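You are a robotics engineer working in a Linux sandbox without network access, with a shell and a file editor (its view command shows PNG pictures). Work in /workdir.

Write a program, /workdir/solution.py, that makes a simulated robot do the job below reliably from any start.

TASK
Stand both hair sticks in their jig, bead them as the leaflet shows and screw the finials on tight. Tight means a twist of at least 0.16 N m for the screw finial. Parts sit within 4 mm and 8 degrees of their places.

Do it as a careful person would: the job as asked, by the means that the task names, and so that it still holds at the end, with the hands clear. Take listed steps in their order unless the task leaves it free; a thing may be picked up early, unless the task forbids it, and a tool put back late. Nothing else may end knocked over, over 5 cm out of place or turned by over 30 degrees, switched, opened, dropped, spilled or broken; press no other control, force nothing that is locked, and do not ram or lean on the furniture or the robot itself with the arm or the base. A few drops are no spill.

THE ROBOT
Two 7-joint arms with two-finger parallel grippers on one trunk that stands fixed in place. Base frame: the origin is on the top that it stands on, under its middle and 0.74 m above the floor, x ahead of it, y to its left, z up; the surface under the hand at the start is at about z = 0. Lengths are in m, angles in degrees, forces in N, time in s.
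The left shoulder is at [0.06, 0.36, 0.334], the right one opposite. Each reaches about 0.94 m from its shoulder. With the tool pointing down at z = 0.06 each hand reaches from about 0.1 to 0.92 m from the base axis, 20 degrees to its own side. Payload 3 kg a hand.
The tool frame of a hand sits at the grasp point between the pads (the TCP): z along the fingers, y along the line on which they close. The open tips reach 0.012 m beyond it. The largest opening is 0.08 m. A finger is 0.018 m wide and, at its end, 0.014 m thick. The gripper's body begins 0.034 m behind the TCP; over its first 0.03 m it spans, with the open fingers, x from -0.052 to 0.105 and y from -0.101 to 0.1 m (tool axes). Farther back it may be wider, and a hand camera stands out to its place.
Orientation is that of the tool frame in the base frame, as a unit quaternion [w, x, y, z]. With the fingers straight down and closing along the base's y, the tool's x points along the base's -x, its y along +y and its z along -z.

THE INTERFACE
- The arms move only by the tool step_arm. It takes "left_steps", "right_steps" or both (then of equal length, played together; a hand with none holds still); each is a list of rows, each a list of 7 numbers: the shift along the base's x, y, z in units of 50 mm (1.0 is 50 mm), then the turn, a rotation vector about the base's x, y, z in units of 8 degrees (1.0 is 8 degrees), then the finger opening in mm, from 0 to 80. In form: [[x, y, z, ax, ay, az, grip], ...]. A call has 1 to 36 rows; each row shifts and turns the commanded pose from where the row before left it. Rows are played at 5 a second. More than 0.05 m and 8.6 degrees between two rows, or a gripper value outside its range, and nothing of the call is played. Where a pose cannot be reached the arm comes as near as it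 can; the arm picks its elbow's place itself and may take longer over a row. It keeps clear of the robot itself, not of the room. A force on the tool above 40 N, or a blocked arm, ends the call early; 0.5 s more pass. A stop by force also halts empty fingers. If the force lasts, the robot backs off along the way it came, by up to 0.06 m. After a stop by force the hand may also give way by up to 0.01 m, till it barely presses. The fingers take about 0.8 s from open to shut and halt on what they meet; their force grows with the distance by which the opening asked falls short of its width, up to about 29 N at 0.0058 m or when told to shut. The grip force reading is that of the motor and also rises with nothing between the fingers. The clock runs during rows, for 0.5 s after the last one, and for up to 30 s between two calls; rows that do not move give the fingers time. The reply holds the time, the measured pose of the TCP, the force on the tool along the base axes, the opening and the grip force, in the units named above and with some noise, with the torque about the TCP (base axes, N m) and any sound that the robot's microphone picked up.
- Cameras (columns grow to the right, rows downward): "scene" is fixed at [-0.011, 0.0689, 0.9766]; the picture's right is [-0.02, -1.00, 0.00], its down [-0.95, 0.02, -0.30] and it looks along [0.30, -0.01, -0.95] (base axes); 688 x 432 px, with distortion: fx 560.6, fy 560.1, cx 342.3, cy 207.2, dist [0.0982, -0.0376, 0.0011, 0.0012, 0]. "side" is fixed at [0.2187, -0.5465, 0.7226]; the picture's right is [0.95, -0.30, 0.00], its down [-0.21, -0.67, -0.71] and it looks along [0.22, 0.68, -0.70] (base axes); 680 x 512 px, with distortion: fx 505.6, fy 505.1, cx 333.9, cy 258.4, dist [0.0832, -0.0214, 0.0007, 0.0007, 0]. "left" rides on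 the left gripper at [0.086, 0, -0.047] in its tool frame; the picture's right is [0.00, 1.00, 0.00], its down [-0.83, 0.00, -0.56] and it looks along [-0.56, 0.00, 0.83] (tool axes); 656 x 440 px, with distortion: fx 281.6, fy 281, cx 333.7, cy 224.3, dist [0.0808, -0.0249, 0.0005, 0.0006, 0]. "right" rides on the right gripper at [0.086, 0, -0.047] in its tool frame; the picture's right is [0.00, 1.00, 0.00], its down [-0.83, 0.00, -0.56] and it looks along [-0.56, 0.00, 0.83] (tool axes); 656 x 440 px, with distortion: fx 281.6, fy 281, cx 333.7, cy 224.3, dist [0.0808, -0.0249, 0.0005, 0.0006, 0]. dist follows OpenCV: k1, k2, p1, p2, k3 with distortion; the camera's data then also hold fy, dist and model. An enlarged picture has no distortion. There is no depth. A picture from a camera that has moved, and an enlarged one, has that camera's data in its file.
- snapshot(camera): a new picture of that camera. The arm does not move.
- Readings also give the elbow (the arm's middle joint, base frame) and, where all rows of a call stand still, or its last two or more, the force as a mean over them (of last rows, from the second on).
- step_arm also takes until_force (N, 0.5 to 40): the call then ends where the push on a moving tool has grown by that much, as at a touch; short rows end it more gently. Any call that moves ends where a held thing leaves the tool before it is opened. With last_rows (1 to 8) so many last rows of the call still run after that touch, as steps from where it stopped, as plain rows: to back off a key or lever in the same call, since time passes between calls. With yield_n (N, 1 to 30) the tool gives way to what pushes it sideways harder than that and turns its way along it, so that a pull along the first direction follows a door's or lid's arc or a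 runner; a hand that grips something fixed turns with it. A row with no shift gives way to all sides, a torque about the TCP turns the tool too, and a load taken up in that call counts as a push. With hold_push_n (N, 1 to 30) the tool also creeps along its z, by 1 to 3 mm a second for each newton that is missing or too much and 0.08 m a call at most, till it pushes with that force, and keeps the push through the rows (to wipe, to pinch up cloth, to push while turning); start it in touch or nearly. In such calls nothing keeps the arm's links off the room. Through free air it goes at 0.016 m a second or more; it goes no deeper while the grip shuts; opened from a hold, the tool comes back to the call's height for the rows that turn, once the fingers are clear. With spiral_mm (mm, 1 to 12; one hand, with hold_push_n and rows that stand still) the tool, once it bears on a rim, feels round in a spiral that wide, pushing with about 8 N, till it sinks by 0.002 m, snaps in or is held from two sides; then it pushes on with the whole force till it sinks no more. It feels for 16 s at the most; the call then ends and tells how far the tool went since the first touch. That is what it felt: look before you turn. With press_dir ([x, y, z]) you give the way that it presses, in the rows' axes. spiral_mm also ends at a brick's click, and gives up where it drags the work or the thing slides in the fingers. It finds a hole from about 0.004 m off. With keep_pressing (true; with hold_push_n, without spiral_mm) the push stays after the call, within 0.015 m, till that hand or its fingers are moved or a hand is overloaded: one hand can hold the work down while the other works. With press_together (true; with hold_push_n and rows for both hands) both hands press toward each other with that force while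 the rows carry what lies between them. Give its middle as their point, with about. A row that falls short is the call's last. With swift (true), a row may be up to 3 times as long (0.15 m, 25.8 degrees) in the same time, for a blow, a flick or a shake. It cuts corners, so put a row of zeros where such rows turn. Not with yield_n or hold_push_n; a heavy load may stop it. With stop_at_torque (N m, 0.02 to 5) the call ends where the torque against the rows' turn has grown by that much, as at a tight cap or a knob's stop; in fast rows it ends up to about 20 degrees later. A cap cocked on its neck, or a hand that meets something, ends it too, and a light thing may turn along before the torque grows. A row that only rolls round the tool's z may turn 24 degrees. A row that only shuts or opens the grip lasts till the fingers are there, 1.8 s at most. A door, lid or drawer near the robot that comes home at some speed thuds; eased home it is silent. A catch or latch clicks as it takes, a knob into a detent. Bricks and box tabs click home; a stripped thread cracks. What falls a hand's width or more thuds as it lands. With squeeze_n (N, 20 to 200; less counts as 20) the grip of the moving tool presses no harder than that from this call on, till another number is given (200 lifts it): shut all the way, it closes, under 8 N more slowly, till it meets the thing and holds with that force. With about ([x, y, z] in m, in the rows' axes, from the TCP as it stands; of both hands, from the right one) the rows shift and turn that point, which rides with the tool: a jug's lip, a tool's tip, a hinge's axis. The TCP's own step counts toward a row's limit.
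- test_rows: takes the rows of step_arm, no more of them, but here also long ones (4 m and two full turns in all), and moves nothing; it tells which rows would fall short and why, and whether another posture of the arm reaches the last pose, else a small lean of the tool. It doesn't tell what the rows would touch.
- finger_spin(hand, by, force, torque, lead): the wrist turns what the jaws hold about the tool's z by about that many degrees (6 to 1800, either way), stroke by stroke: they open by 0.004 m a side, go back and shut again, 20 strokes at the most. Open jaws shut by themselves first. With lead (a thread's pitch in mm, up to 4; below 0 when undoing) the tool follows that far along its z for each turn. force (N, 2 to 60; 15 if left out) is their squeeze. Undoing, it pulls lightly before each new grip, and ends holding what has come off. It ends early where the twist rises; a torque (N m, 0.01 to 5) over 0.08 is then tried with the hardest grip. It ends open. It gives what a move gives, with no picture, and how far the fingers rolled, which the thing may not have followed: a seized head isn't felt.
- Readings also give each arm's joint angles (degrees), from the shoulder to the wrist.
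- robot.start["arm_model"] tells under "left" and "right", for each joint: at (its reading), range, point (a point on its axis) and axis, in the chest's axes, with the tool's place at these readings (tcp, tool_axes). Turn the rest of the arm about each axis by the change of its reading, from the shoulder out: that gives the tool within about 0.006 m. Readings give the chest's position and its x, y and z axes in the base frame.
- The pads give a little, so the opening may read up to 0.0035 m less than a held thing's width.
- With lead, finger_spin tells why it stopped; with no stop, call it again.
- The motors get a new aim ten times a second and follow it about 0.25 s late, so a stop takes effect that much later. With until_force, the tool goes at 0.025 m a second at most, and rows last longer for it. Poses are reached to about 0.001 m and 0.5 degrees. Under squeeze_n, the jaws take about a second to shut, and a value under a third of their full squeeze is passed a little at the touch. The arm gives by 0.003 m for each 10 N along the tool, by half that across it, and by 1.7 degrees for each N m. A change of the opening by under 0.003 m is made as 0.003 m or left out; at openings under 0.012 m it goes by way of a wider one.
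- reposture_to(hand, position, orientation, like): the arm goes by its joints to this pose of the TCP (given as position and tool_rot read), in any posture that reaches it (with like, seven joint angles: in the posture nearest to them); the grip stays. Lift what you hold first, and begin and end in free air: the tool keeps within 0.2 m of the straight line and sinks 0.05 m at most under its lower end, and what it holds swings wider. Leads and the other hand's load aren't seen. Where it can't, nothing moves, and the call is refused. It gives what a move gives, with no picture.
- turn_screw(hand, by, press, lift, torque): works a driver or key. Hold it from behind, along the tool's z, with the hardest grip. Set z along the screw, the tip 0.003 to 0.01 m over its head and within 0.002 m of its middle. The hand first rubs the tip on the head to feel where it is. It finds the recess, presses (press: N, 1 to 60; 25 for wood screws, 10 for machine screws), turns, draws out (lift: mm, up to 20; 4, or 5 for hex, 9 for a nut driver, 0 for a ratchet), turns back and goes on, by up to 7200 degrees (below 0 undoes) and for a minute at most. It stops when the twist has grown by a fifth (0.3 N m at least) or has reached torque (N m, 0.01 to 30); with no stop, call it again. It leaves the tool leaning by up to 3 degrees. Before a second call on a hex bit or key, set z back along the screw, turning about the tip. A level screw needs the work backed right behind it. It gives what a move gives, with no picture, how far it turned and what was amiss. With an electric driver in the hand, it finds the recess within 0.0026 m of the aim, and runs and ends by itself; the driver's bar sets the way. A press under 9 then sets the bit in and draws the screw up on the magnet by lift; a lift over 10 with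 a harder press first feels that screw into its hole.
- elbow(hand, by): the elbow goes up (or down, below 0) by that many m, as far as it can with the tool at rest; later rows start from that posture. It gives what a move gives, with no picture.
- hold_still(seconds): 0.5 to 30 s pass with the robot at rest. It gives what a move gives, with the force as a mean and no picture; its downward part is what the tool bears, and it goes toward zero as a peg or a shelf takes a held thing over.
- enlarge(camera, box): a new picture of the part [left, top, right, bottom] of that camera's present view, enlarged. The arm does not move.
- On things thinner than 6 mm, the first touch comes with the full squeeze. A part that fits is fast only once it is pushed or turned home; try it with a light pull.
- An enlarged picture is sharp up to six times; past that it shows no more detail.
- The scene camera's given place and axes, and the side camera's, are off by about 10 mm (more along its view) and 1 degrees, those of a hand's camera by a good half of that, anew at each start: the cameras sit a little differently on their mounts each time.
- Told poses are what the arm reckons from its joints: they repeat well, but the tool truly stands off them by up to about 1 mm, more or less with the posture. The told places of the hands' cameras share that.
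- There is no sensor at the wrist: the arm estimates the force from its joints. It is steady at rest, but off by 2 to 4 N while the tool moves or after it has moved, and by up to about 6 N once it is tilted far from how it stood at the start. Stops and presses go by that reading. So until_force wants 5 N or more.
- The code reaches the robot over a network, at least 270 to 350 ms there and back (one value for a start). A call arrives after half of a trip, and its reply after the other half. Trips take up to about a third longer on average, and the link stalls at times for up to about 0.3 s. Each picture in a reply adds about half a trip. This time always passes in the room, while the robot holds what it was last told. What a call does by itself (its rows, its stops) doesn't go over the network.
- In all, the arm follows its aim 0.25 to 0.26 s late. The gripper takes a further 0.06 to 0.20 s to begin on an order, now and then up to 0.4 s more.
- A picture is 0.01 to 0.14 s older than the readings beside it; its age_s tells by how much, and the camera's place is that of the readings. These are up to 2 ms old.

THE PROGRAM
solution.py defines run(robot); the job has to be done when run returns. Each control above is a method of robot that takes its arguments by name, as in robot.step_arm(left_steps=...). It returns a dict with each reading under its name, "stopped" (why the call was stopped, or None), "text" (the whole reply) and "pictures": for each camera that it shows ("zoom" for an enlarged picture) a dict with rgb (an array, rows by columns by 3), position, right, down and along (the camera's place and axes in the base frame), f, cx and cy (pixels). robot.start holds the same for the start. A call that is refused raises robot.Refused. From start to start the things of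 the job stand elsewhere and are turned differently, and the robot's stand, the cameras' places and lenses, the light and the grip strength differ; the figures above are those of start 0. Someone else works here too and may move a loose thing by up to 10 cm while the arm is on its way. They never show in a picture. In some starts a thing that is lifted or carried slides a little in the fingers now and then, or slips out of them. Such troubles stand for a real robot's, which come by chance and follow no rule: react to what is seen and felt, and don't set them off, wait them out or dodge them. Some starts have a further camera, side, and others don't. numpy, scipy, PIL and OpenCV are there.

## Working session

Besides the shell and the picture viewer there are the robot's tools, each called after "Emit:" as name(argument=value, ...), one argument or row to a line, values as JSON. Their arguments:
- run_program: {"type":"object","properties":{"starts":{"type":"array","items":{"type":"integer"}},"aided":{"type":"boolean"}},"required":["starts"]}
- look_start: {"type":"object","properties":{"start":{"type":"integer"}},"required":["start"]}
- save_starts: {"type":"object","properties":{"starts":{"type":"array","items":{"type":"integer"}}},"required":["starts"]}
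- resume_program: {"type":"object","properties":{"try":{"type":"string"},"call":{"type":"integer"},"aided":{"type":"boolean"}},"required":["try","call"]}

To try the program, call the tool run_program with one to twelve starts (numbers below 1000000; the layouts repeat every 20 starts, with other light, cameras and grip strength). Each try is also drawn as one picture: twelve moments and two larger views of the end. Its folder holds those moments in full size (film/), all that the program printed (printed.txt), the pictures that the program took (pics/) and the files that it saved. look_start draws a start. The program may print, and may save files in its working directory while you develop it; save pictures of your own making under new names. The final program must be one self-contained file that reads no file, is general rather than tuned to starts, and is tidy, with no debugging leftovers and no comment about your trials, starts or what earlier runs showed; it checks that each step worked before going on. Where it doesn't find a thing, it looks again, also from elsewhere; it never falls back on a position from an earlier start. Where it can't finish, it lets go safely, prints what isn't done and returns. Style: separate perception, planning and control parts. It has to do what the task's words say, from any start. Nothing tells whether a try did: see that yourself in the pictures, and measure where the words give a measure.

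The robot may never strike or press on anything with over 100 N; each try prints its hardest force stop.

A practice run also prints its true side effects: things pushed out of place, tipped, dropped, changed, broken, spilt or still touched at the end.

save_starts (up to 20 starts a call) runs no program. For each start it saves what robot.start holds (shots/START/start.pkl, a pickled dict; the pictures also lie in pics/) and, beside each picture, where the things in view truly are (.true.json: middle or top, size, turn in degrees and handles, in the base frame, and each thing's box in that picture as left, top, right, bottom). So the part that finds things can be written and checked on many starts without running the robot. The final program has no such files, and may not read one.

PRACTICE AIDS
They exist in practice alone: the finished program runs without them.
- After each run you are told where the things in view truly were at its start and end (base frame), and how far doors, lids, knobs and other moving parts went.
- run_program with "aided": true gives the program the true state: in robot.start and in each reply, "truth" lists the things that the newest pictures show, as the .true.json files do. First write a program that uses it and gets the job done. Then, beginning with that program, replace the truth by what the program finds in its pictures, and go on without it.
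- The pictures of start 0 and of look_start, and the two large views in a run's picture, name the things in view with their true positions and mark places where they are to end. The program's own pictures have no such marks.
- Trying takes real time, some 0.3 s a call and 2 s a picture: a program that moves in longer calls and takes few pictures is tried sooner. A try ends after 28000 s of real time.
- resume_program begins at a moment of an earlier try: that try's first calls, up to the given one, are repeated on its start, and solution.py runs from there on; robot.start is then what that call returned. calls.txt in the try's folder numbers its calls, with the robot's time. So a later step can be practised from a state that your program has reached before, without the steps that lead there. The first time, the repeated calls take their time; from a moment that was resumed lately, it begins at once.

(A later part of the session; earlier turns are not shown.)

```bash
cd /workdir; cat src/i_planner.py src/ib_bench.py src/j_ways.py
```

```text
BARRED = 100.0
HEADINGS = range(0, 360, 30)


def tool_pose(place, heading, tilt):
    """A tool that points down, leaning by `tilt` so that its fingers point toward `heading`.

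    Its camera is on the side opposite the heading: below the palm at a positive tilt and above
    it at a negative one. The fingers close level and across the heading.
    """
    return Pose(place, turn(UP, heading) @ turn(EY, -tilt) @ np.diag([-1.0, 1.0, -1.0]))


def finger_balls(opening):
    reach = opening * MM / 2
    return np.array([(0, side * (reach + out), z, 0.012) for side in (-1, 1)
                     for out, z in ((0.006, 0.001), (0.015, -0.022))])


@dataclass
class Choice:
    """An arm's posture at the start of a stretch of work, and what speaks against it."""
    cost: float
    joints: np.ndarray


class Planner:
    """Picks postures and joint paths that keep off the room, the other arm and the joint limits."""

    RESTING = np.array([0.0, -40.0, 0.0, 115.0, 0.0, 105.0, 0.0])
    ALOOF = 0.018  # the robot does not come nearer to itself

    def __init__(self, start):
        chest = Pose(start["chest position"], orthonormal(start["chest axes"]))
        self.arms = {side: ArmModel(start["arm_model"][side], chest) for side in SIDES}
        self.room = Room()
        self.random = np.random.default_rng(0)
        self.shunned = {side: [] for side in SIDES}

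    def other_balls(self, side, other_joints):
        """The balls of the other arm, in one posture or in several."""
        centres, radii, _ = self.arms[OTHER[side]].balls(other_joints, finger_balls(60))
        return centres.reshape(-1, 3), np.tile(radii, len(centres))

    def sees(self, side, tool, points, other_joints):
        """Whether a hand's camera has a free line of sight to all the points."""
        eye = (tool @ TOLD_MOUNT).p
        lines = np.concatenate([np.linspace(point + 0.06 * unit(eye - point), eye, 30) for point in points])
        others, radii = self.other_balls(side, other_joints)
        return self.room.distance(lines).min() > 0 and (cdist(lines, others) - radii).min() > 0

    def clearance(self, side, joints, other_joints, load=NO_LOAD):
        """For each posture: how far the arm is from the room's things and from the rest of the robot."""
        centres, radii, link = self.arms[side].balls(joints, load)
        moving, root, tip = link >= 2, link <= 1, link >= 4
        tip[np.flatnonzero(tip)[:3]] = False
        own = np.linalg.norm(centres[:, tip, None] - centres[:, None, root], axis=-1) - radii[tip, None] - radii[root]
        others, other_radii = self.other_balls(side, other_joints)
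        apart = cdist(centres[:, moving].reshape(-1, 3), others).reshape(len(centres), -1, len(others))
        robot = np.minimum(own.min((1, 2)), (apart - radii[moving, None] - other_radii).min((1, 2)))
        return np.minimum((self.room.distance(centres[:, moving]) - radii[moving]).min(1), robot - self.ALOOF)

    def strain(self, side, joints, other_joints):
        """What speaks against each posture: nearness to limits, to full stretch and to things."""
        arm = self.arms[side]
        margins = np.minimum(joints - arm.low, arm.high - joints)
        margins[:, 3] = np.minimum(margins[:, 3], joints[:, 3] - 30)
        gaps = self.clearance(side, joints, other_joints)
        strain = (np.clip(1 - margins / 28, 0, None) ** 2).sum(1) * 2 + 3 * np.clip(1 - gaps / 0.03, 0, None) ** 2
        return strain + BARRED * ((margins.min(1) < 2) | (gaps < 2 * MM))

    def oddness(self, side, joints):
        """What speaks against twisted postures, a wrist bent over and postures that gave trouble."""
        twisted = 0.5 * (joints[:, 2] / 90) ** 2 + 0.25 * (joints[:, 4] / 90) ** 2
        shunned = sum(3.0 * (abs(joints - posture).max(1) < 25) for posture in self.shunned[side])
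        return twisted + 4 * np.clip((20 - joints[:, 5]) / 20, 0, 1) + shunned

    def rate(self, side, options, joints, other_joints, seeds=14):
        """For each of several equally long lists of poses: the best way for an arm to follow it."""
        arm = self.arms[side]
        places = np.array([[pose.p for pose in option] for option in options])
        rots = np.array([[pose.rot for pose in option] for option in options])
        best = [Choice(BARRED * 9, self.RESTING) for _ in options]
        index = np.repeat(np.arange(len(options)), seeds)
        tried = self.random.normal(self.RESTING, (60, 35, 55, 25, 55, 35, 90), (len(index), 7))
        tried[::seeds] = joints
        for spread in (30, 15, 0):
            first, good = arm.solve(places[index, 0], rots[index, 0], np.clip(tried, arm.low, arm.high), keep=4)
            index, first = index[good], arm.untwisted(first[good])
            if not len(index):
                break
            later, strain = first, self.strain(side, first, other_joints)
            for k in range(1, places.shape[1]):
                later, good = arm.solve(places[index, k], rots[index, k], later, rounds=12, keep=2.5)
                strain = np.maximum(strain, self.strain(side, later, other_joints) + BARRED * ~good)
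            travel = abs(first - joints) @ (1, 1, 1, 1, 1, 1, 0.4) / 900
            for k, cost, posture in zip(index, strain + travel + self.oddness(side, first), first):
                if cost < best[k].cost:
                    best[k] = Choice(float(cost), posture)
            index = np.repeat(np.unique(index), seeds)
            tried = np.array([best[k].joints for k in index]) + self.random.normal(0, spread, (len(index), 7))
        return best

    def path(self, side, start, goal, other_joints, load, direct=True):
        """Postures to pass on straight joint moves from start to goal, or None."""
        arm = self.arms[side]
        gaps = partial(self.clearance, side, other_joints=other_joints, load=load)
        ends = gaps(np.array([start, goal])) - 3 * MM

        def free(a, b, room=0.025):
            postures = np.linspace(a, b, int(abs(b - a).max() / 3) + 2)
            away = abs(postures[:, None] - [start, goal]).max(-1)
            return np.all(gaps(postures) >= np.minimum(room, (ends + away * MM / 3).min(1)))

        if direct and free(start, goal):
            return [goal]
        for spread, count in ((12, 1), (25, 1), (20, 2), (40, 2)):
            shares = np.arange(1, count + 1)[:, None] / (count + 1)
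            vias = start + shares * (goal - start) + self.random.normal(0, spread, (300, count, 7))
            vias += self.random.uniform(0, 0.8, (300, 1, 1)) * (self.RESTING - vias) * (0, 1, 1, 1, 1, 1, 0)
            vias = np.clip(vias, arm.low + 4, arm.high - 4)
            roomy = gaps(vias.reshape(-1, 7)).reshape(-1, count).min(1) > 0.03
            routes = [np.r_[[start], via, [goal]] for via in vias[roomy]]
            routes.sort(key=lambda route: np.linalg.norm(np.diff(route, axis=0), axis=1).sum())
            for route in routes[:60]:
                if all(map(free, route, route[1:])):
                    return list(route[1:])
        return self.explore(arm, start, goal, partial(free, room=0.015))

    def explore(self, arm, start, goal, free):
        """A winding path, from two trees of free moves that grow toward each other, or None."""
        trees = [[start]], [[goal]]
        for k in range(3000):
            aim = self.random.normal((start + goal + self.RESTING) / 3, 50)
            aim, branches = np.clip(aim, arm.low + 4, arm.high - 4), []
            for tree, stride in zip(trees[::1 - k % 2 * 2], (self.random.uniform(5, 40), 360)):
                branch = tree[np.argmin(cdist([aim], [branch[-1] for branch in tree]))]
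                aim = branch[-1] + (aim - branch[-1]) * min(1, stride / (np.linalg.norm(aim - branch[-1]) + 1e-9))
                if not free(branch[-1], aim):
                    break
                tree.append(branch + [aim])
                branches.append(tree[-1])
            else:
                out, back = branches[::1 - k % 2 * 2]
                return shortened(out + back[-2::-1], free)[1:]
        return None


def shortened(route, free):
    """A route without the postures that it can do without."""
    if len(route) < 3:
        return route
    ahead = next((k for k in range(len(route) - 1, 1, -1) if free(route[0], route[k])), 1)
    return [route[0]] + shortened(route[ahead:], free)


# ======================================================================================
# Planning: what is known of the bench
# ======================================================================================

class Bench:
    """The places of the kit's things. It keeps the planner's room in step with them."""

    def __init__(self, room):
        self.room = room
        self.places = {}
        self.sticks = []
        self.parts = []
        self.drops = []
        self.tips = {}
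        self.beads = {name: [] for name in SLOTS}
        room.put_box("unseen", Pose(), (0.2, -2, 0), (2, 2, 0.29))

    def place(self, name, pose):
        self.places[name] = pose
        if name == "jig":
            x, y = pose.p[:2]
            self.room.put_box(name, pose, (-0.077, -0.03, -JIG_HEIGHT), (0.077, 0.03, 1 * MM))
            self.room.put_box("left wall", Pose(), (-2, y + 0.54, 0), (2, 3, 2))
            self.room.put_box("back wall", Pose(), (x + 0.44, -3, 0), (3, 3, 2))
            self.room.put_box("next kit", Pose(), (-2, -2, 0), (2, y - 0.4, 0.06))
            self.room.put_easel("next leaflet", Pose.flat(x + 0.17, y - 0.9, -90), 0.9)
        elif name == "leaflet":
            self.room.put_easel(name, pose @ Pose(-5 * MM * EY), LEAFLET_WIDTH + 0.02)
            self.room.solids.pop("unseen", None)
        elif name == "board":
            self.room.put_box(name, pose, (-0.075, -0.095, 0), (0.075, 0.095, 0.041))
        elif name == "rest":
            self.room.put_box(name, pose, (-0.075, -0.05, 0), (0.075, 0.05, 0.028))

    def lay_stick(self, stick):
        """Enters a lying stick, in the place of any that was known to lie there."""
        self.sticks = [other for other in self.sticks
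                       if np.any(abs(stick.inverse()(other(STICK_MIDDLE)) - STICK_MIDDLE) > (0.008, 0.008, 0.1))]
        self.sticks.append(stick)

    def forget_part(self, middle):
        self.parts = [(part, pose) for part, pose in self.parts if np.linalg.norm(pose(part.middle) - middle) > 5 * MM]
        self.drops = [drop for drop in self.drops if np.linalg.norm(drop - middle) > 15 * MM]

    def set_tip(self, name, point):
        """Enters where a standing stick's tip leans to; its height is known."""
        self.tips[name] = Pose((*point[:2], JIG_HEIGHT - SLOT_DEPTH + STICK_LENGTH))

    def slot(self, name):
        return self.places["jig"] @ SLOTS[name]

    def reserve(self, name, height=0.0):
        """Keeps the arms off a slot's stick, and off what reaches so far over its tip."""
        top = STICK_LENGTH - SLOT_DEPTH + height
        self.room.put_box(name + " stick", self.slot(name), (-0.006, -0.006, 0), (0.006, 0.006, top))

    def vacate(self, name):
        self.room.solids.pop(name + " stick", None)

    def seat(self, name):
        """Where the next part's foot comes to rest on a standing stick."""
        tip = self.tips[name].p
        return Pose(tip + unit(self.slot(name).p - tip) * self.bare(name))

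    def bare(self, name):
        """The length of a stick's rod that is still without beads."""
        return STICK_LENGTH - COLLAR_TOP - sum(part.height for part in self.beads[name])

    def details(self, taken):
        """The room as the fingers meet it, without the thing at the pose that is to be taken."""
        room = self.room.without("board", "rest")
        board, rest = self.places.get("board"), self.places.get("rest")
        if board:
            room.put_box("board", board, (-0.075, -0.095, 0), (0.075, 0.095, BOARD_HEIGHT))
            for k, peg in enumerate(board(PEGS)):
                if np.linalg.norm(peg - taken.p) > 5 * MM:
                    room.put_box(f"peg {k}", Pose(peg * (1, 1, 0)), (-0.004, -0.004, 0), (0.004, 0.004, PIN_HEIGHT))
        if rest:
            room.put_box("rest", rest, (-0.075, -0.05, 0), (0.075, 0.05, REST_HEIGHT))
            for x in RAILS:
                room.put_box(f"rail {x}", rest, (x - RAIL_WIDTH / 2, -0.05, 0), (x + RAIL_WIDTH / 2, 0.05, RAIL_HEIGHT))
        for k, (part, pose) in enumerate(self.parts):
            if pose is not taken:
                half = part.width / 2
                room.put_box(f"part {k}", pose, (-half, -half, 0), (half, half, part.height))
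        for k, stick in enumerate(self.sticks):
            if stick.gap(taken)[0] > 5 * MM:
                room.put_box(f"stick {k}", stick, (-0.005, -0.005, 0), (0.005, 0.005, STICK_LENGTH))
        return room

    def ground(self, points):
        """The height of the flat top under each point."""
        heights = np.zeros(len(points))
        for name, (length, width, height) in FLAT_TOPS.items():
            if name in self.places:
                local = self.places[name].inverse()(points)[:, :2]
                heights[np.all(abs(local) < (length / 2, width / 2), 1)] = height
        return heights

    def resting_spots(self, near):
        """Points round another at which the middle of a stray part may be."""
        spots = area_points(0.5, 0.5, 7 * MM, 3 * MM) + near * (1, 1, 0)
        return spots + np.outer(self.ground(spots), UP)

    def in_sight(self, point, eye):
        room = self.room.without("board", "rest", "next kit")
        return room.distance(np.linspace(point, eye, 100)).min() > 2 * MM

    def free_space(self, points):
        """How far points on the table are from all that is known to be there."""
        room = self.details(Pose(UP)).without("table")
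        for k, drop in enumerate(self.drops):
            room.put_box(f"drop {k}", Pose(drop), (-0.01, -0.01, -0.01), (0.01, 0.01, 0.01))
        return np.minimum(room.distance(points + 5 * MM * UP), cdist(points, ARM_FEET).min(1) - 0.11)


# ======================================================================================
# Planning: ways to look at things, to take them and to put them in place
# ======================================================================================

LEANS, CRAMPED_LEANS = (0, 12, 20, 28), (-8, -14, -18, -21)
OPEN, STICK_OPEN = 30, 24
ORBIT_STEP, STARTED = 30, 5 * MM


@dataclass(frozen=True)
class StickGrasp:
    """Where a stick is held, how far the hand leans over its rod and rolls round it, and what speaks against that."""
    along: float
    lean: float
    roll: float
    cost: float

    @property
    def on_rod(self):
        return self.along > COLLAR_TOP


def stick_grasps(*places):
    return [StickGrasp(along * MM, lean, roll, cost + abs(roll) / 15)
            for along, lean, cost in places for roll in ((0, -14, 14) if along * MM > COLLAR_TOP else (0,))]


STANDING_GRASPS = stick_grasps((135, 30, 0.0), (165, 30, 0.2), (135, 15, 0.2),
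                               (165, 15, 0.3), (165, 0, 0.2), (76, 30, 0.0))
FETCHING_GRASPS = stick_grasps((76, 0, 0.0), (76, 15, 0.1), (45, 0, 0.3),
                               (45, 15, 0.4), (135, 0, 1.0), (135, 15, 1.0))


@dataclass
class Way:
    """Poses for one hand to follow, with its posture at the first and what speaks against it all."""
    side: str
    poses: list
    joints: np.ndarray
    cost: float


def cheapest(ways):
    return min((way for way in ways if way and way.cost < BARRED), key=lambda way: way.cost, default=None)


def first_cheap(ways, cost):
    """The first way that costs less than so much, or else the cheapest."""
    best = None
    for way in ways:
        best = cheapest([best, way])
        if best and best.cost < cost:
            break
    return best


def finger_points(opening):
    """Points all over the two fingers, in the tool's frame."""
    profile = [(0, 11.5), (6, 11.2), (-6, 11.2), *itertools.product((-9, 0, 9), (8, 2, -4))]
    pad = [(x, y, z) for x, z in profile for y in np.linspace(0, 14, 4)]
    stem = itertools.product((-10, 0, 10), (8, 16, 24), (-14, -24))
    points = np.array([*pad, *stem]) + (0, opening / 2, 0)
    return np.r_[points, points * (1, -1, 1)] * MM


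def with_room(tool, details, back, depths, opening):
    """The tool drawn back by the least of the depths at which its open fingers touch nothing."""
    for depth in depths:
        pose = tool.shifted(back * depth * MM)
        if details.distance(pose(finger_points(opening))).min() > 1 * MM:
            return pose
    return None


def viewpoint(point, distance, heading, elevation):
    """The tool's pose whose camera looks down at a point; past 90 degrees the hand is upside down."""
    tool = tool_pose(ORIGIN, heading, 55.8 - elevation)
    camera = tool @ TOLD_MOUNT
    return tool.shifted(point - distance * camera.z - camera.p)


def side_by_side(tool, apart):
    return [tool.shifted(side * apart / 2 * tool.y) for side in (-1, 1)]


def peeking(tool, tip):
    """Two places over a rod's tip from which the camera sees it past the fingers."""
    tool = tool.shifted(UP * 0.025)
    x, _, z = tool.inverse()(tip)
    return side_by_side(tool.shifted(-max(0.034 - 0.77 * x - z, 0) * tool.z), 0.05)


def stick_grasp(stick, grasp, details):
    """The tool's pose that takes a lying stick with the camera over its blade, or None."""
    across = unit(np.cross(UP, stick.z))
    level = Pose(stick(UP * grasp.along), np.array([stick.z, across, np.cross(stick.z, across)]).T)
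    tool = level @ Pose(rot=turn(EX, grasp.roll)) @ tool_pose(ORIGIN, 0, -grasp.lean)
    by_tips = grasp.lean == 15 or (grasp.lean == 0 and not grasp.on_rod)
    depths = (7, 8, 9) if by_tips else (2.5, 6.5, 7.5, 8.5, 9.5, 10.2)
    return with_room(tool, details, -tool.z, depths, STICK_OPEN)


def part_grasps(part, pose, headings, lean, details):
    """The tool's poses that take a part by its sides."""
    depths = np.arange({"spacer bead": 6, "finial": 3}.get(part.kind, 4), 10.1, 0.5)
    tools = [with_room(tool_pose(pose(part.middle), heading, -lean), details, UP, depths, OPEN) for heading in headings]
    return [tool for tool in tools if tool]


def orbit(tool, centre, degrees, step=15.0):
    """The poses of a tool that turns clockwise about the vertical through a point."""
    angles = np.linspace(0, degrees, int(np.ceil(abs(degrees) / step - 1e-6)) + 1)
    return [tool.turned(turn(UP, -angle), centre) for angle in angles]


class Ways:
    """Plans ways for the hands, from the newest readings and what is known of the bench."""

    def __init__(self, planner, bench, readings):
        self.planner, self.bench, self.readings = planner, bench, readings

    def joints(self, side):
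        return np.array(self.readings[side + "_joint angles"], float)

    def rate(self, side, options, extra=0.0, other_joints=Planner.RESTING):
        if not len(options):
            return []
        choices = self.planner.rate(side, options, self.joints(side), other_joints)
        return [Way(side, poses, choice.joints, choice.cost + more)
                for poses, choice, more in zip(options, choices, np.broadcast_to(extra, len(options)))]

    def best(self, side, options, extra=0.0):
        return cheapest(self.rate(side, options, extra))

    def change(self, side):
        """What it costs to park the other arm first."""
        return 0.4 * (abs(self.joints(OTHER[side]) - Planner.RESTING).max() > 8)

    def to_look(self, point, distance, elevations, apart=0.08, headings=HEADINGS):
        """Two places side by side, from which either hand sees a point."""
        ways = []
        for side in SIDES:
            tools = [viewpoint(point, distance, heading, elevation) for heading in headings for elevation in elevations]
            options = [side_by_side(tool, apart) for tool in tools
                       if self.planner.sees(side, tool, [point], Planner.RESTING)]
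            ways.append(self.best(side, options, self.change(side)))
        return cheapest(ways)

    def to_watch(self, slot, other_way):
        """Two places from which a hand sees the other one's stick over its slot, best along the jig."""
        side, other, postures = OTHER[other_way.side], self.planner.arms[other_way.side], [other_way.joints]
        for pose in other_way.poses[1:]:
            postures += list(other.solve(pose.p, pose.rot, postures[-1])[0])
        marks = slot.p + np.outer((0.003, 0.03, 0.06), UP)
        options, extra = [], []
        for heading, elevation, distance in itertools.product(range(10, 360, 20), (32, 47, 130, 145), (0.26, 0.34)):
            poses = side_by_side(viewpoint(marks[1], distance, heading, elevation), 0.09)
            if all(self.planner.sees(side, pose, marks, postures[:2]) for pose in poses):
                options.append(poses)
                extra.append(2 * np.cos(np.radians(heading)) ** 2 + 3 * distance)
        return cheapest(self.rate(side, options, extra, np.array(postures)))

    def to_take(self, side, grasps, extra=0.0, hover=0.09):
        return self.rate(side, [[tool.shifted(UP * hover), tool] for tool in grasps], extra)

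    def to_stand(self, side, held, slot, dearest=BARRED):
        """From over a slot down into it and away from the stick again, such that the other hand can watch."""
        options = []
        for yaw in (0, 180):
            tool = slot @ Pose.flat(0, 0, yaw) @ held.inverse()
            home = tool.shifted(-UP * SLOT_DEPTH)
            options.append([tool.shifted(UP * 0.025), tool, home, home.shifted(-0.035 * home.z)])
        ways = sorted(self.rate(side, options), key=lambda way: way.cost)
        return next((way for way in ways if way.cost < dearest and self.to_watch(slot, way)), None)

    def stick_takes(self, sticks, grasps):
        """All ways to take one of the sticks, the best first, each with its stick and grasp."""
        choices = [(stick, grasp, stick_grasp(stick, grasp, details))
                   for stick, details in zip(sticks, map(self.bench.details, sticks)) for grasp in grasps]
        choices, found = [choice for choice in choices if choice[2]], []
        for side in SIDES:
            ways = self.to_take(side, [tool for *_, tool in choices], [grasp.cost for _, grasp, _ in choices])
            found += [(way, stick, grasp) for way, (stick, grasp, _) in zip(ways, choices) if way.cost < BARRED]
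        return sorted(found, key=lambda take: take[0].cost)

    def to_take_for_standing(self, sticks, slot):
        """The way, the stick and the grasp that best get a stick into the slot, or None."""
        best, least, standing = None, 7.0, {}
        for way, stick, grasp in self.stick_takes(sticks, STANDING_GRASPS):
            if way.cost > least:
                break
            held = way.poses[-1].inverse() @ stick
            key = way.side, grasp, abs(held.x[1]) > 0.7
            if key not in standing:
                standing[key] = self.to_stand(way.side, held, slot, least - way.cost)
            if standing[key] and way.cost + standing[key].cost < least:
                best, least = (way, stick, grasp), way.cost + standing[key].cost
        return best

    def free_spots(self, near):
        """Points of the bare table, those with more room and nearer by first."""
        jig = self.bench.places["jig"].p
        spots = area_points(0.44, 0.8, 0.0, 0.04) + (0.4, jig[1], 0)
        room = np.minimum(self.bench.free_space(spots), cdist(spots, ARM_FEET).min(1) - 0.2)
        return spots[np.argsort(0.1 * np.linalg.norm(spots - near * (1, 1, 0), axis=1) - np.minimum(room, 0.1))]

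    def to_lay_for_standing(self, side, held, slot):
        """A way to lay a stick on the table where it can be taken anew and stood."""
        lying = [Pose.flat(*spot[:2], yaw, 7 * MM) @ Pose(-0.11 * EX, np.array([EY, UP, EX]).T)
                 for spot in self.free_spots(slot.p)[:24] for yaw in range(0, 360, 45)]
        lying = [stick for stick in lying
                 if self.bench.free_space(stick(np.outer(np.linspace(0, 0.2, 9), UP)) * (1, 1, 0)).min() > 0.035]
        upright = Pose.flat(0, 0, 0 if abs(held.x[1]) > 0.7 else 90)
        flips = [upright, upright @ Pose.flat(0, 0, 180)]
        tools = [min((stick @ flip @ held.inverse() for flip in flips), key=lambda tool: tool.z[2]) for stick in lying]
        ways = sorted(zip(self.to_take(side, tools), lying), key=lambda pair: pair[0].cost)
        ways = [(way, stick) for way, stick in ways if way.cost < 3][:30]
        take = self.to_take_for_standing([stick for _, stick in ways], slot)
        return next((way for way, stick in ways if take and stick is take[1]), None)

    def lays(self, side, cargo):
        """Ways to put something on the table just as it was taken, one for each stretch of free spots."""
        for spots in np.array_split(self.free_spots(cargo.grasp.p)[:120], 15):
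            tools = [Pose(spot + UP * 0.015, turn(UP, yaw) @ cargo.grasp.rot)
                     for spot in spots for yaw in range(0, 360, 60)]
            footprints = [(tool @ cargo.held)(cargo.hull) * (1, 1, 0) for tool in tools]
            room = np.array([self.bench.free_space(points).min() for points in footprints])
            yield cheapest(self.to_take(side, tools, 20 * np.clip(0.05 - room, 0, None) + BARRED * (room < 0.01)))

    def to_lay(self, side, cargo):
        return first_cheap(self.lays(side, cargo), 3)

    def to_lay_for_threading(self, side, cargo, part, tip):
        """A way to put a part on the table where it can be taken anew and brought onto a rod."""
        def with_onward_cost(way):
            pose = way.poses[1] @ cargo.held
            take = self.to_take_part(part, pose.shifted(-UP * pose(cargo.hull)[:, 2].min()), tip)
            return replace(way, cost=way.cost + (take[0].cost if take else 20))

        return first_cheap(map(with_onward_cost, filter(None, self.lays(side, cargo))), 7)

    def over_rod(self, held, tip):
        """The tool's poses that put a held part's foot on a rod's tip."""
        return [Pose(tip.p, turn(UP, heading)) @ held.inverse() for heading in HEADINGS]

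    def to_thread(self, side, held, tip):
        """Two places to look at a rod's tip from, then onto the tip and down the rod."""
        options = [[*peeking(tool, tip.p), tool, tool.shifted(UP * (tip.p[2] - 0.022 - tool.p[2]))]
                   for tool in self.over_rod(held, tip)]
        return self.best(side, options)

    def to_screw(self, side, held, tip, extra=0.0):
        """Two places to look at a rod's tip from, then onto the tip and round it as far as may be."""
        ways = []
        for span in (240, 180, 120, 90, 60):
            options = [[*peeking(tool, tip.p), *orbit(tool.shifted(-UP * STARTED), tip.p, span, ORBIT_STEP)]
                       for tool in self.over_rod(held, tip)]
            ways.append(self.best(side, options, extra + 120 / span))
            if ways[-1] and ways[-1].cost < extra + 2.5:
                break
        return cheapest(ways)

    def to_take_part(self, part, pose, tip):
        """The best way to take a part such that it can be brought onto a rod, and the part's pose for that."""
        details = self.bench.details(pose)
        onward = self.to_screw if part is FINIAL else self.to_thread
        ends = [pose] if part is FINIAL else [pose, pose.turned(turn(pose.y, 180), pose(part.middle))]
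        if abs(pose.z[2]) > 0.97:
            ends = [max(ends, key=lambda end: end.z[2])]
            choices = [(HEADINGS, lean, lean / 20) for lean in LEANS]
            choices += [(range(0, 360, 10), lean, 0.5) for lean in CRAMPED_LEANS]
        else:
            choices = [([heading_of(pose.z) + back], lean, 0.0) for lean in (0, 35, 20, -18, 45) for back in (0, 180)]
        best, least = None, BARRED
        for headings, lean, extra in choices:
            grasps = part_grasps(part, pose, headings, lean, details)
            for side in SIDES:
                take = cheapest(self.to_take(side, grasps, self.change(side) + extra, hover=0.035))
                for end in ends if take else ():
                    held = take.poses[-1].inverse() @ end
                    rest = held.z[2] < 0.4 and take.cost < least and onward(side, held, tip)
                    if rest and take.cost + rest.cost < least:
                        least = take.cost + rest.cost
                        best = replace(take, cost=least), end
            if least < 3.5:
                break
        return best

    def to_fetch_part(self, part, pose):
        """The best way to take a part anyhow."""
        details = self.bench.details(pose)
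        headings = heading_of(pose.z) + np.arange(0, 360, 10)
        grasps = [tool for lean in (0, 20, 35, -14, -20) for tool in part_grasps(part, pose, headings, lean, details)]
        return cheapest(way for side in SIDES for way in self.to_take(side, grasps, hover=0.035))

    def to_tighten(self, tip):
        """A way to screw a finial that sits on a rod's tip, with either hand."""
        ways = []
        for lean in LEANS:
            held = tool_pose(FINIAL.middle + 3 * MM * UP, 0, -lean).inverse()
            ways += [self.to_screw(side, held, tip, self.change(side) + lean / 20) for side in SIDES]
            if cheapest(ways) and cheapest(ways).cost < 2.5:
                break
        return cheapest(ways)
```

```bash
cd /workdir; cat src/m_job.py
```

```text
# ======================================================================================
# Control: the steps of the job
# ======================================================================================

@dataclass
class Step:
    """A step of the job: how to do it, and how to see whether it is done after all."""
    title: str
    do: object
    done: object = None


class Job:
    """Does the steps, each with its own check, and tries again after a trouble."""

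    TRIES = 7

    def __init__(self, robot):
        readings = dict(robot.start)
        planner = Planner(robot.start)
        self.hands = {side: Hand(robot, side, readings, planner) for side in SIDES}
        self.bench = Bench(planner.room)
        self.ways = Ways(planner, self.bench, readings)
        self.scout = Scout(robot, self.hands, self.ways)

    def steps(self):
        yield Step("look at the bench", self.prepare)
        for name in SLOTS:
            yield Step(f"stand the {name} stick", partial(self.stand_stick, name), partial(self.scout.stands, name))
        for name, part in BEADING:
            yield Step(f"thread a {part} on the {name} stick",
                       partial(self.thread_bead, name, part), partial(self.scout.bears, name, part))
        for name in SLOTS:
            yield Step(f"start a finial on the {name} stick",
                       partial(self.start_finial, name), partial(self.scout.bears, name, FINIAL))
            yield Step(f"screw the {name} finial tight", partial(self.tighten_finial, name))

    def attempt(self, step):
        """Whether a step was done in the end."""
        for hand in self.hands.values():
            hand.forget()
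        for troubles in range(self.TRIES):
            try:
                if not (troubles and step.done and step.done()):
                    step.do()
                return True
            except Trouble as trouble:
                print(f"Trouble at '{step.title}': {trouble}")
                for hand in self.hands.values():
                    hand.shun_way()
                self.clear_hands()
        return False

    def clear_hands(self):
        """Frees the hands from the work, puts down what they hold and parks them."""
        for act in (self.back_off, *(self.put_away, lambda hand: self.scout.park(hand.side)) * 2):
            for hand in sorted(self.hands.values(), key=lambda hand: hand.cargo is not None):
                try:
                    act(hand)
                except Trouble as trouble:
                    print(f"Trouble at clearing the hands: {trouble}")
        for hand in self.hands.values():
            if hand.carried_to is not None:
                self.bench.drops.insert(0, hand.carried_to)
                hand.carried_to = None
        self.bench.sticks, self.bench.parts = [], []

    def back_off(self, hand):
        """Raises a hand that is at the work; an empty one lets go first."""
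        hand.aim = hand.pose
        if hand.cargo:
            hand.rise(np.clip(0.27 - hand.pose.p[2], 0, 0.08), stride=0.01)
        elif self.bench.room.distance(hand.pose.p) < 0.03:
            hand.open_to(max(hand.opening, OPEN))
            hand.withdraw()

    def put_away(self, hand):
        if hand.cargo:
            hand.check_cargo()
            self.lay_down(self.ways.to_lay(hand.side, hand.cargo))

    def lay_down(self, way):
        """Lowers the cargo till it or the fingers all but touch the table, and lets go."""
        hand = self.scout.start(way)
        points = np.r_[finger_points(hand.opening + 12), hand.cargo.held(hand.cargo.hull)]
        tool = way.poses[1].shifted(UP * (1.5 * MM - way.poses[1](points)[:, 2].min()))
        hand.reach(tool.shifted(UP * 0.015))
        hand.glide(tool, stride=0.002, until_force=6)
        hand.release(hand.opening + 12)
        hand.rise(0.08)

    def prepare(self):
        for hand in self.hands.values():
            hand.rise(max(0.42 - hand.pose.p[2], 0))
        for hand in self.hands.values():
            hand.park()
            for lean in (0, 25, -25):
                if not hand.eye.calibrated:
                    hand.travel(Planner.RESTING + (0, 0, 0, 0, 0, lean, 0))
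                    hand.calibrate()
        self.scout.survey(["leaflet", "jig", "board", "rest"])
        self.scout.measure_jig()

    # ---------------------------------------------------------------- sticks

    def stand_stick(self, name):
        slot = self.bench.slot(name)
        if not self.bench.sticks:
            self.scout.find_sticks(self.bench.places.get("rest", slot).p, *self.bench.drops[:2])
        take = self.ways.to_take_for_standing(self.bench.sticks, slot)
        if take is None:
            self.move_stick(slot)
            take = self.ways.to_take_for_standing(self.bench.sticks, slot)
        if take is None:
            raise Trouble("no hand can stand a stick from where it lies")
        self.insert_stick(self.take_stick(*take), name)

    def move_stick(self, slot):
        """Lays a stick where there is room to take it the right way."""
        takes = self.ways.stick_takes(self.bench.sticks, FETCHING_GRASPS)
        if not takes:
            raise Trouble("no hand can take a stick from where it lies")
        hand = self.take_stick(*takes[0])
        way = self.ways.to_lay_for_standing(hand.side, hand.cargo.held, slot)
        if way is None:
            raise Trouble("there is no room to lay the stick down")
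        middle = (way.poses[1] @ hand.cargo.held)(STICK_MIDDLE)
        self.lay_down(way)
        self.scout.find_sticks(middle)

    def take_stick(self, way, stick, grasp):
        hand = self.scout.start(way, STICK_OPEN)
        fit = find_stick_again(hand.eye.zoom(stick_ends(stick), 10 * MM), stick)
        if fit.support < 0.45:
            raise Trouble("the stick is no longer where it lay")
        shift = (fit.pose(STICK_MIDDLE) - stick(STICK_MIDDLE)) * (1, 1, 0)
        tool = way.poses[-1].shifted(shift)
        hand.reach(tool.shifted(UP * 0.03))
        hand.descend(tool)
        self.bench.sticks.remove(stick)
        width = 4 * MM if grasp.on_rod else (8 if abs(stick.x[2]) < 0.7 else 5) * MM
        hand.take(stick.shifted(shift), STICK_SHAPE, width, width)
        hand.load = np.array([(*hand.cargo.held(UP * z), 0.008) for z in np.linspace(0, STICK_LENGTH, 13)])
        hand.reach(hand.aim.shifted(UP * 0.015), stride=0.005)
        hand.rise(0.1)
        hand.check_cargo()
        return hand

    def insert_stick(self, hand, name):
        """Lowers a stick into its slot while the other hand's camera watches the tip."""
        slot, watcher = self.bench.slot(name), self.hands[OTHER[hand.side]]
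        for _ in range(3):
            way = self.ways.to_stand(hand.side, hand.cargo.held, slot)
            self.scout.start(way)
            watch = self.ways.to_watch(slot, replace(way, joints=hand.joints))
            if watch:
                break
            hand.shun_way()
        self.bench.reserve(name, 0.08)
        try:
            watcher.open_to(80)
            watcher.go(watch)
            for miss in (0, 0, 0, 0.8, -0.8, 1.6, -1.6, 0):
                mouth = self.aim_stick(hand, watcher, watch, name)
                if mouth and self.lower_stick(hand, mouth.shifted(miss * MM * slot.y)):
                    break
            else:
                raise Trouble("the stick does not go into its slot")
        except Trouble:
            if hand.cargo:
                self.bench.vacate(name)
            raise
        self.bench.reserve(name)
        hand.release(OPEN)
        hand.withdraw()
        if not self.scout.stands(name, lambda points: watcher.look_twice(watch, (points, 12 * MM))[0]):
            self.bench.reserve(name)
            raise Trouble("the stick does not stand in its slot")

    def aim_stick(self, hand, watcher, watch, name):
        """Measures the held stick and its slot. Returns the slot, or None while the stick must be righted."""
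        hand.check_cargo()
        slot, jig, stick = self.bench.slot(name), self.bench.places["jig"], hand.pose @ hand.cargo.held
        wide, close = watcher.look_twice(watch, (np.r_[stick(np.outer((0, COLLAR_TOP), UP)), [slot.p]], 30 * MM),
                                         (np.array([stick.p, slot.p]), 12 * MM))
        pivot = UP * (stick.inverse()(hand.pose.p))[2]
        seen, mouth = find_hanging_stick(wide, close, stick, pivot), find_slot(wide, close, jig, SLOTS[name])
        if seen.support < 0.45 or mouth.support < 0.5:
            raise Trouble("cannot make out the stick over its slot")
        hand.cargo.held = hand.pose.inverse() @ seen.pose
        upright = Pose(mouth.pose.p, turn_onto(seen.pose.z, UP) @ seen.pose.rot)
        roll = wrap(slot.yaw - upright.yaw, 180)
        if abs(roll) > 35:
            raise Trouble("the stick has turned in the fingers")
        upright = upright.turned(turn(UP, roll))
        hand.reach(upright.shifted(UP * 0.02) @ hand.cargo.held.inverse(), stride=0.012)
        return upright if angle_between(seen.pose.z, UP) < 3 else None

    def lower_stick(self, hand, mouth):
        """Whether the stick went down to the bottom of its slot; if not, it is raised again."""
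        tool = mouth @ hand.cargo.held.inverse()
        hand.reach(tool.shifted(UP * 5 * MM), rest=2)
        hand.glide(tool.shifted(-UP * 8 * MM), stride=0.002, until_force=6)
        for force in (8, 14):
            hand.check_cargo()
            if 5 * MM < tool.p[2] - hand.pose.p[2] < SLOT_DEPTH - 3 * MM:
                hand.glide(tool.shifted(-UP * (SLOT_DEPTH + 6 * MM)), stride=0.004, until_force=force)
        if tool.p[2] - hand.pose.p[2] > SLOT_DEPTH - 3 * MM:
            return True
        hand.reach(tool.shifted(UP * 0.02), stride=0.008, rest=2)
        return False

    # ---------------------------------------------------------------- beads

    def take_part(self, part, name):
        """Takes a part such that it can be brought onto a rod; where it lies badly, moves it first."""
        for moved in range(3):
            pose = self.scout.find_part(part)
            take = self.ways.to_take_part(part, pose, self.bench.tips[name])
            fetch = None if take and (moved or take[0].cost < 8) else self.ways.to_fetch_part(part, pose)
            if take and not (fetch and fetch.cost + 5 < take[0].cost):
                return self.grasp_part(part, *take)
            hand = self.grasp_part(part, fetch, pose)
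            self.lay_down(self.ways.to_lay_for_threading(hand.side, hand.cargo, part, self.bench.tips[name]))
            self.bench.drops.insert(0, hand.carried_to)
            self.scout.find_stray(part)
        raise Trouble(f"no hand can bring the {part} to the rod")

    def grasp_part(self, part, way, pose):
        hand = self.scout.start(way, OPEN)
        fit = find_part_again(hand.eye.zoom(pose(part.middle), 13 * MM), part, pose)
        if fit.support < 0.55:
            raise Trouble(f"the {part} is no longer where it was")
        hand.descend(way.poses[-1].shifted(fit.pose.p - pose.p))
        self.bench.forget_part(pose(part.middle))
        shape = PART_SHAPES[part.kind]
        hand.take(fit.pose, shape, part.width, max(part.width, np.ptp(fit.pose(shape.hull) @ hand.pose.y)))
        hand.glide(*(hand.aim.shifted(UP * lift * MM) for lift in (4, 8, 12, 72)))
        hand.check_cargo()
        if hand.pose.p[2] < hand.cargo.grasp.p[2] + 0.025:
            raise Trouble(f"the {part} does not come up")
        return hand

    def set_on_rod(self, hand, part, name, way, depth):
        """Brings a held part onto a rod's tip and at least so far down. Returns the tool's pose on the tip."""
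        self.scout.start(way)
        for miss in (ORIGIN, ORIGIN, EX, -EX, EY, -EY):
            tool = self.aim_part(hand, part, name, way).shifted(1.2 * MM * miss)
            hand.reach(tool.shifted(UP * 0.012), tool.shifted(UP * 3 * MM), stride=0.02, rest=2)
            hand.glide(tool.shifted(-UP * 7 * MM), stride=0.002, until_force=5)
            hand.check_cargo()
            if tool.p[2] - hand.pose.p[2] > depth:
                return tool
            pushed = hand.aim
            hand.rise(0.025, rest=2)
            if part is FINIAL and self.scout.lifted(hand, name, 0.025):
                hand.glide(pushed.shifted(UP * 4 * MM), pushed.shifted(-UP * 3 * MM), stride=0.003, until_force=5)
                return tool
        raise Trouble(f"the {part} does not go onto the rod")

    def aim_part(self, hand, part, name, way):
        """Measures a held part and a rod's tip. Returns the tool's pose that puts the part's foot on the tip."""
        views, = hand.look_twice(way, (self.bench.tips[name].p - 4 * MM * UP, 8 * MM))
        tip = find_rod_tip(views, self.bench.tips[name], self.bench.bare(name), *self.bench.beads[name][-1:])
        hand.check_cargo()
        view = hand.eye.zoom((hand.pose @ hand.cargo.held)(part.middle), 15 * MM)
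        held = find_held_part(view, part, hand.cargo.held)
        if tip.support < 0.4 or held.support < 0.45:
            raise Trouble(f"cannot make out the {part} and the rod's tip")
        self.bench.set_tip(name, tip.pose.p)
        hand.cargo.held = held.pose
        tool = way.poses[2].turned(turn_onto((way.poses[2] @ held.pose).z, UP))
        return tool.shifted(tip.pose.p - tool(held.pose.p))

    def thread_bead(self, name, part):
        hand = self.take_part(part, name)
        way = self.ways.to_thread(hand.side, hand.cargo.held, self.bench.tips[name])
        tool = self.set_on_rod(hand, part, name, way, 5 * MM)
        lowest = max(way.poses[-1].p[2], tool.p[2] - self.bench.bare(name) + 2 * MM)
        hand.glide(tool.shifted(UP * (lowest - tool.p[2])), stride=0.005, until_force=7)
        self.leave_on_rod(hand, name, part, tool)

    def leave_on_rod(self, hand, name, part, tool):
        """Lets go of a part, goes up past the tool's pose on the rod's tip, and sees that the part sits."""
        hand.release(OPEN)
        hand.rise(tool.p[2] + 0.03 - hand.aim.p[2], rest=2)
        if not self.scout.bears(name, part, lambda points: [hand.eye.zoom(points, 15 * MM)]):
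            raise Trouble(f"the {part} does not sit on the stick")

    # ---------------------------------------------------------------- finials

    def start_finial(self, name):
        hand, axis = self.take_part(FINIAL, name), self.bench.slot(name).p
        way = self.ways.to_screw(hand.side, hand.cargo.held, self.bench.tips[name])
        tool = self.set_on_rod(hand, FINIAL, name, way, 2 * MM)
        screwing = Screwing(hand, way, hand.aim.shifted((axis - hand.pose(hand.cargo.held.p)) * (1, 1, 0)), axis)
        self.bench.reserve(name, 0.018)
        hand.cargo = None
        screwing.start_thread()
        self.leave_on_rod(hand, name, FINIAL, tool)

    def tighten_finial(self, name):
        tip, seat, axis = self.bench.tips[name], self.bench.seat(name), self.bench.slot(name).p
        way = self.ways.to_tighten(tip)
        hand = self.scout.start(way, OPEN)
        start = way.poses[2].shifted(np.r_[axis[:2], seat.p[2] + STARTED + 1 * MM] - tip.p)
        screwing = Screwing(hand, way, start, axis)

        def foot():
            fit = find_seated_part(hand.look_twice(way, (seat(FINIAL.middle), 16 * MM))[0], FINIAL, seat)
            if fit.support < 0.55:
                raise Trouble("cannot make out the finial on its stick")
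            return fit.pose.p

        screwing.surround(foot())
        twist = screwing.tighten()
        screwing.square_stick()
        screwing.right_stick()
        for tries_left in (3, 2, 1, 0):
            hand.rise(0.03)
            seen = foot()
            if seen[2] > seat.p[2] + 2.2 * MM:
                raise Trouble("the finial is not down on the beads")
            if np.linalg.norm((seen - axis)[:2]) < 2 * MM or not tries_left:
                break
            screwing.surround(seen)
        print(f"The {name} finial took a twist of {twist:.2f} N m.")


class Screwing:
    """Turns a finial down its rod, stroke by stroke, about the vertical through a slot.

    Once it is tight the fingers slip from facet to facet, and the twist rises and falls with each.
    The strokes therefore end at differing angles.
    """

    FACET, PLAY = 45.0, 18.0  # degrees
    SQUEEZE, FIRM, LOOSE = 34, 0.075, 20.5  # N of grip, N m of twist, mm of opening

    def __init__(self, hand, way, start, centre):
        self.hand, self.start, self.centre = hand, start, centre
        self.span = ORBIT_STEP * (len(way.poses) - 3)
        self.angle = 0.0

    def surround(self, foot):
        """Brings the open fingers down round the finial; where its stick leans, they stand it upright."""
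        lean = (foot - self.centre) * (1, 1, 0)
        self.hand.descend(self.start.shifted(lean))
        if np.linalg.norm(lean) > 1.5 * MM:
            self.right_stick()

    def right_stick(self):
        """Guides the stick upright in its slot's play, from all sides, without a grip that would flick it over."""
        self.move(0)
        self.hand.set_grip(self.LOOSE)
        self.move(min(self.span, 90))
        self.move(0)
        self.hand.set_grip(OPEN)

    def move(self, angle, swing=15):
        """Turns the hand to an angle of its span."""
        poses = orbit(self.start.turned(turn(UP, -self.angle), self.centre), self.centre, angle - self.angle)
        self.hand.reach(*poses, swing=swing, swift=swing > 8, rest=2)
        self.angle = angle

    def drive(self, first, last, swing=15):
        """Grips the finial at one angle and turns it to another."""
        self.move(first)
        self.hand.set_grip(0, squeeze=self.SQUEEZE)
        if not 15 < self.hand.opening < 21:
            raise Trouble("the finial is not between the fingers")
        self.move(last, swing)

    def let_go(self):
        """Opens the fingers. Returns the twist that they bore: at rest, the reading's own error stays as it is."""
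        twist = self.hand.twist
        self.hand.set_grip(OPEN)
        return twist - self.hand.twist

    def start_thread(self):
        """Gives a held finial its first turn."""
        self.move(self.span)
        for _ in range(int(np.ceil(240 / self.span)) - 1):
            self.let_go()
            self.drive(0, self.span)

    def tighten(self):
        """Turns till two strokes of one firm stretch have ended with more twist than is asked. Returns the lesser."""
        twists, firm = [0.0, 0.0], 0
        for count in range(int(9 * 360 / (self.span - self.FACET / 4)) + 35):
            if max(twists[-2:]) < self.FIRM:
                twists = twists[-2:]
                self.drive(0, self.span - count % 3 * self.FACET / 3)
            else:
                last = self.span - 17 * count % min(self.FACET, self.span - 25)
                self.drive(max(last - 60, 0), last, swing=5)
            twists.append(self.let_go())
            firm += twists[-1] > self.FIRM
            if sorted(twists)[-2] > TIGHT + (0.025 if firm < 14 else 0.005):
                return sorted(twists)[-2]
        raise Trouble("the finial does not come tight")

    def square_stick(self):
        """Turns the stick against one end of its play in the slot, and back to the middle."""
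        self.drive(0, 50, swing=5)
        self.move(50 - self.PLAY, swing=3)
        self.let_go()


def run(robot):
    job = Job(robot)
    steps = list(job.steps())
    while steps and job.attempt(steps[0]):
        steps.pop(0)
    job.clear_hands()
    print("Not done: " + "; ".join(step.title for step in steps) if steps else "Both hair sticks are done.")
```

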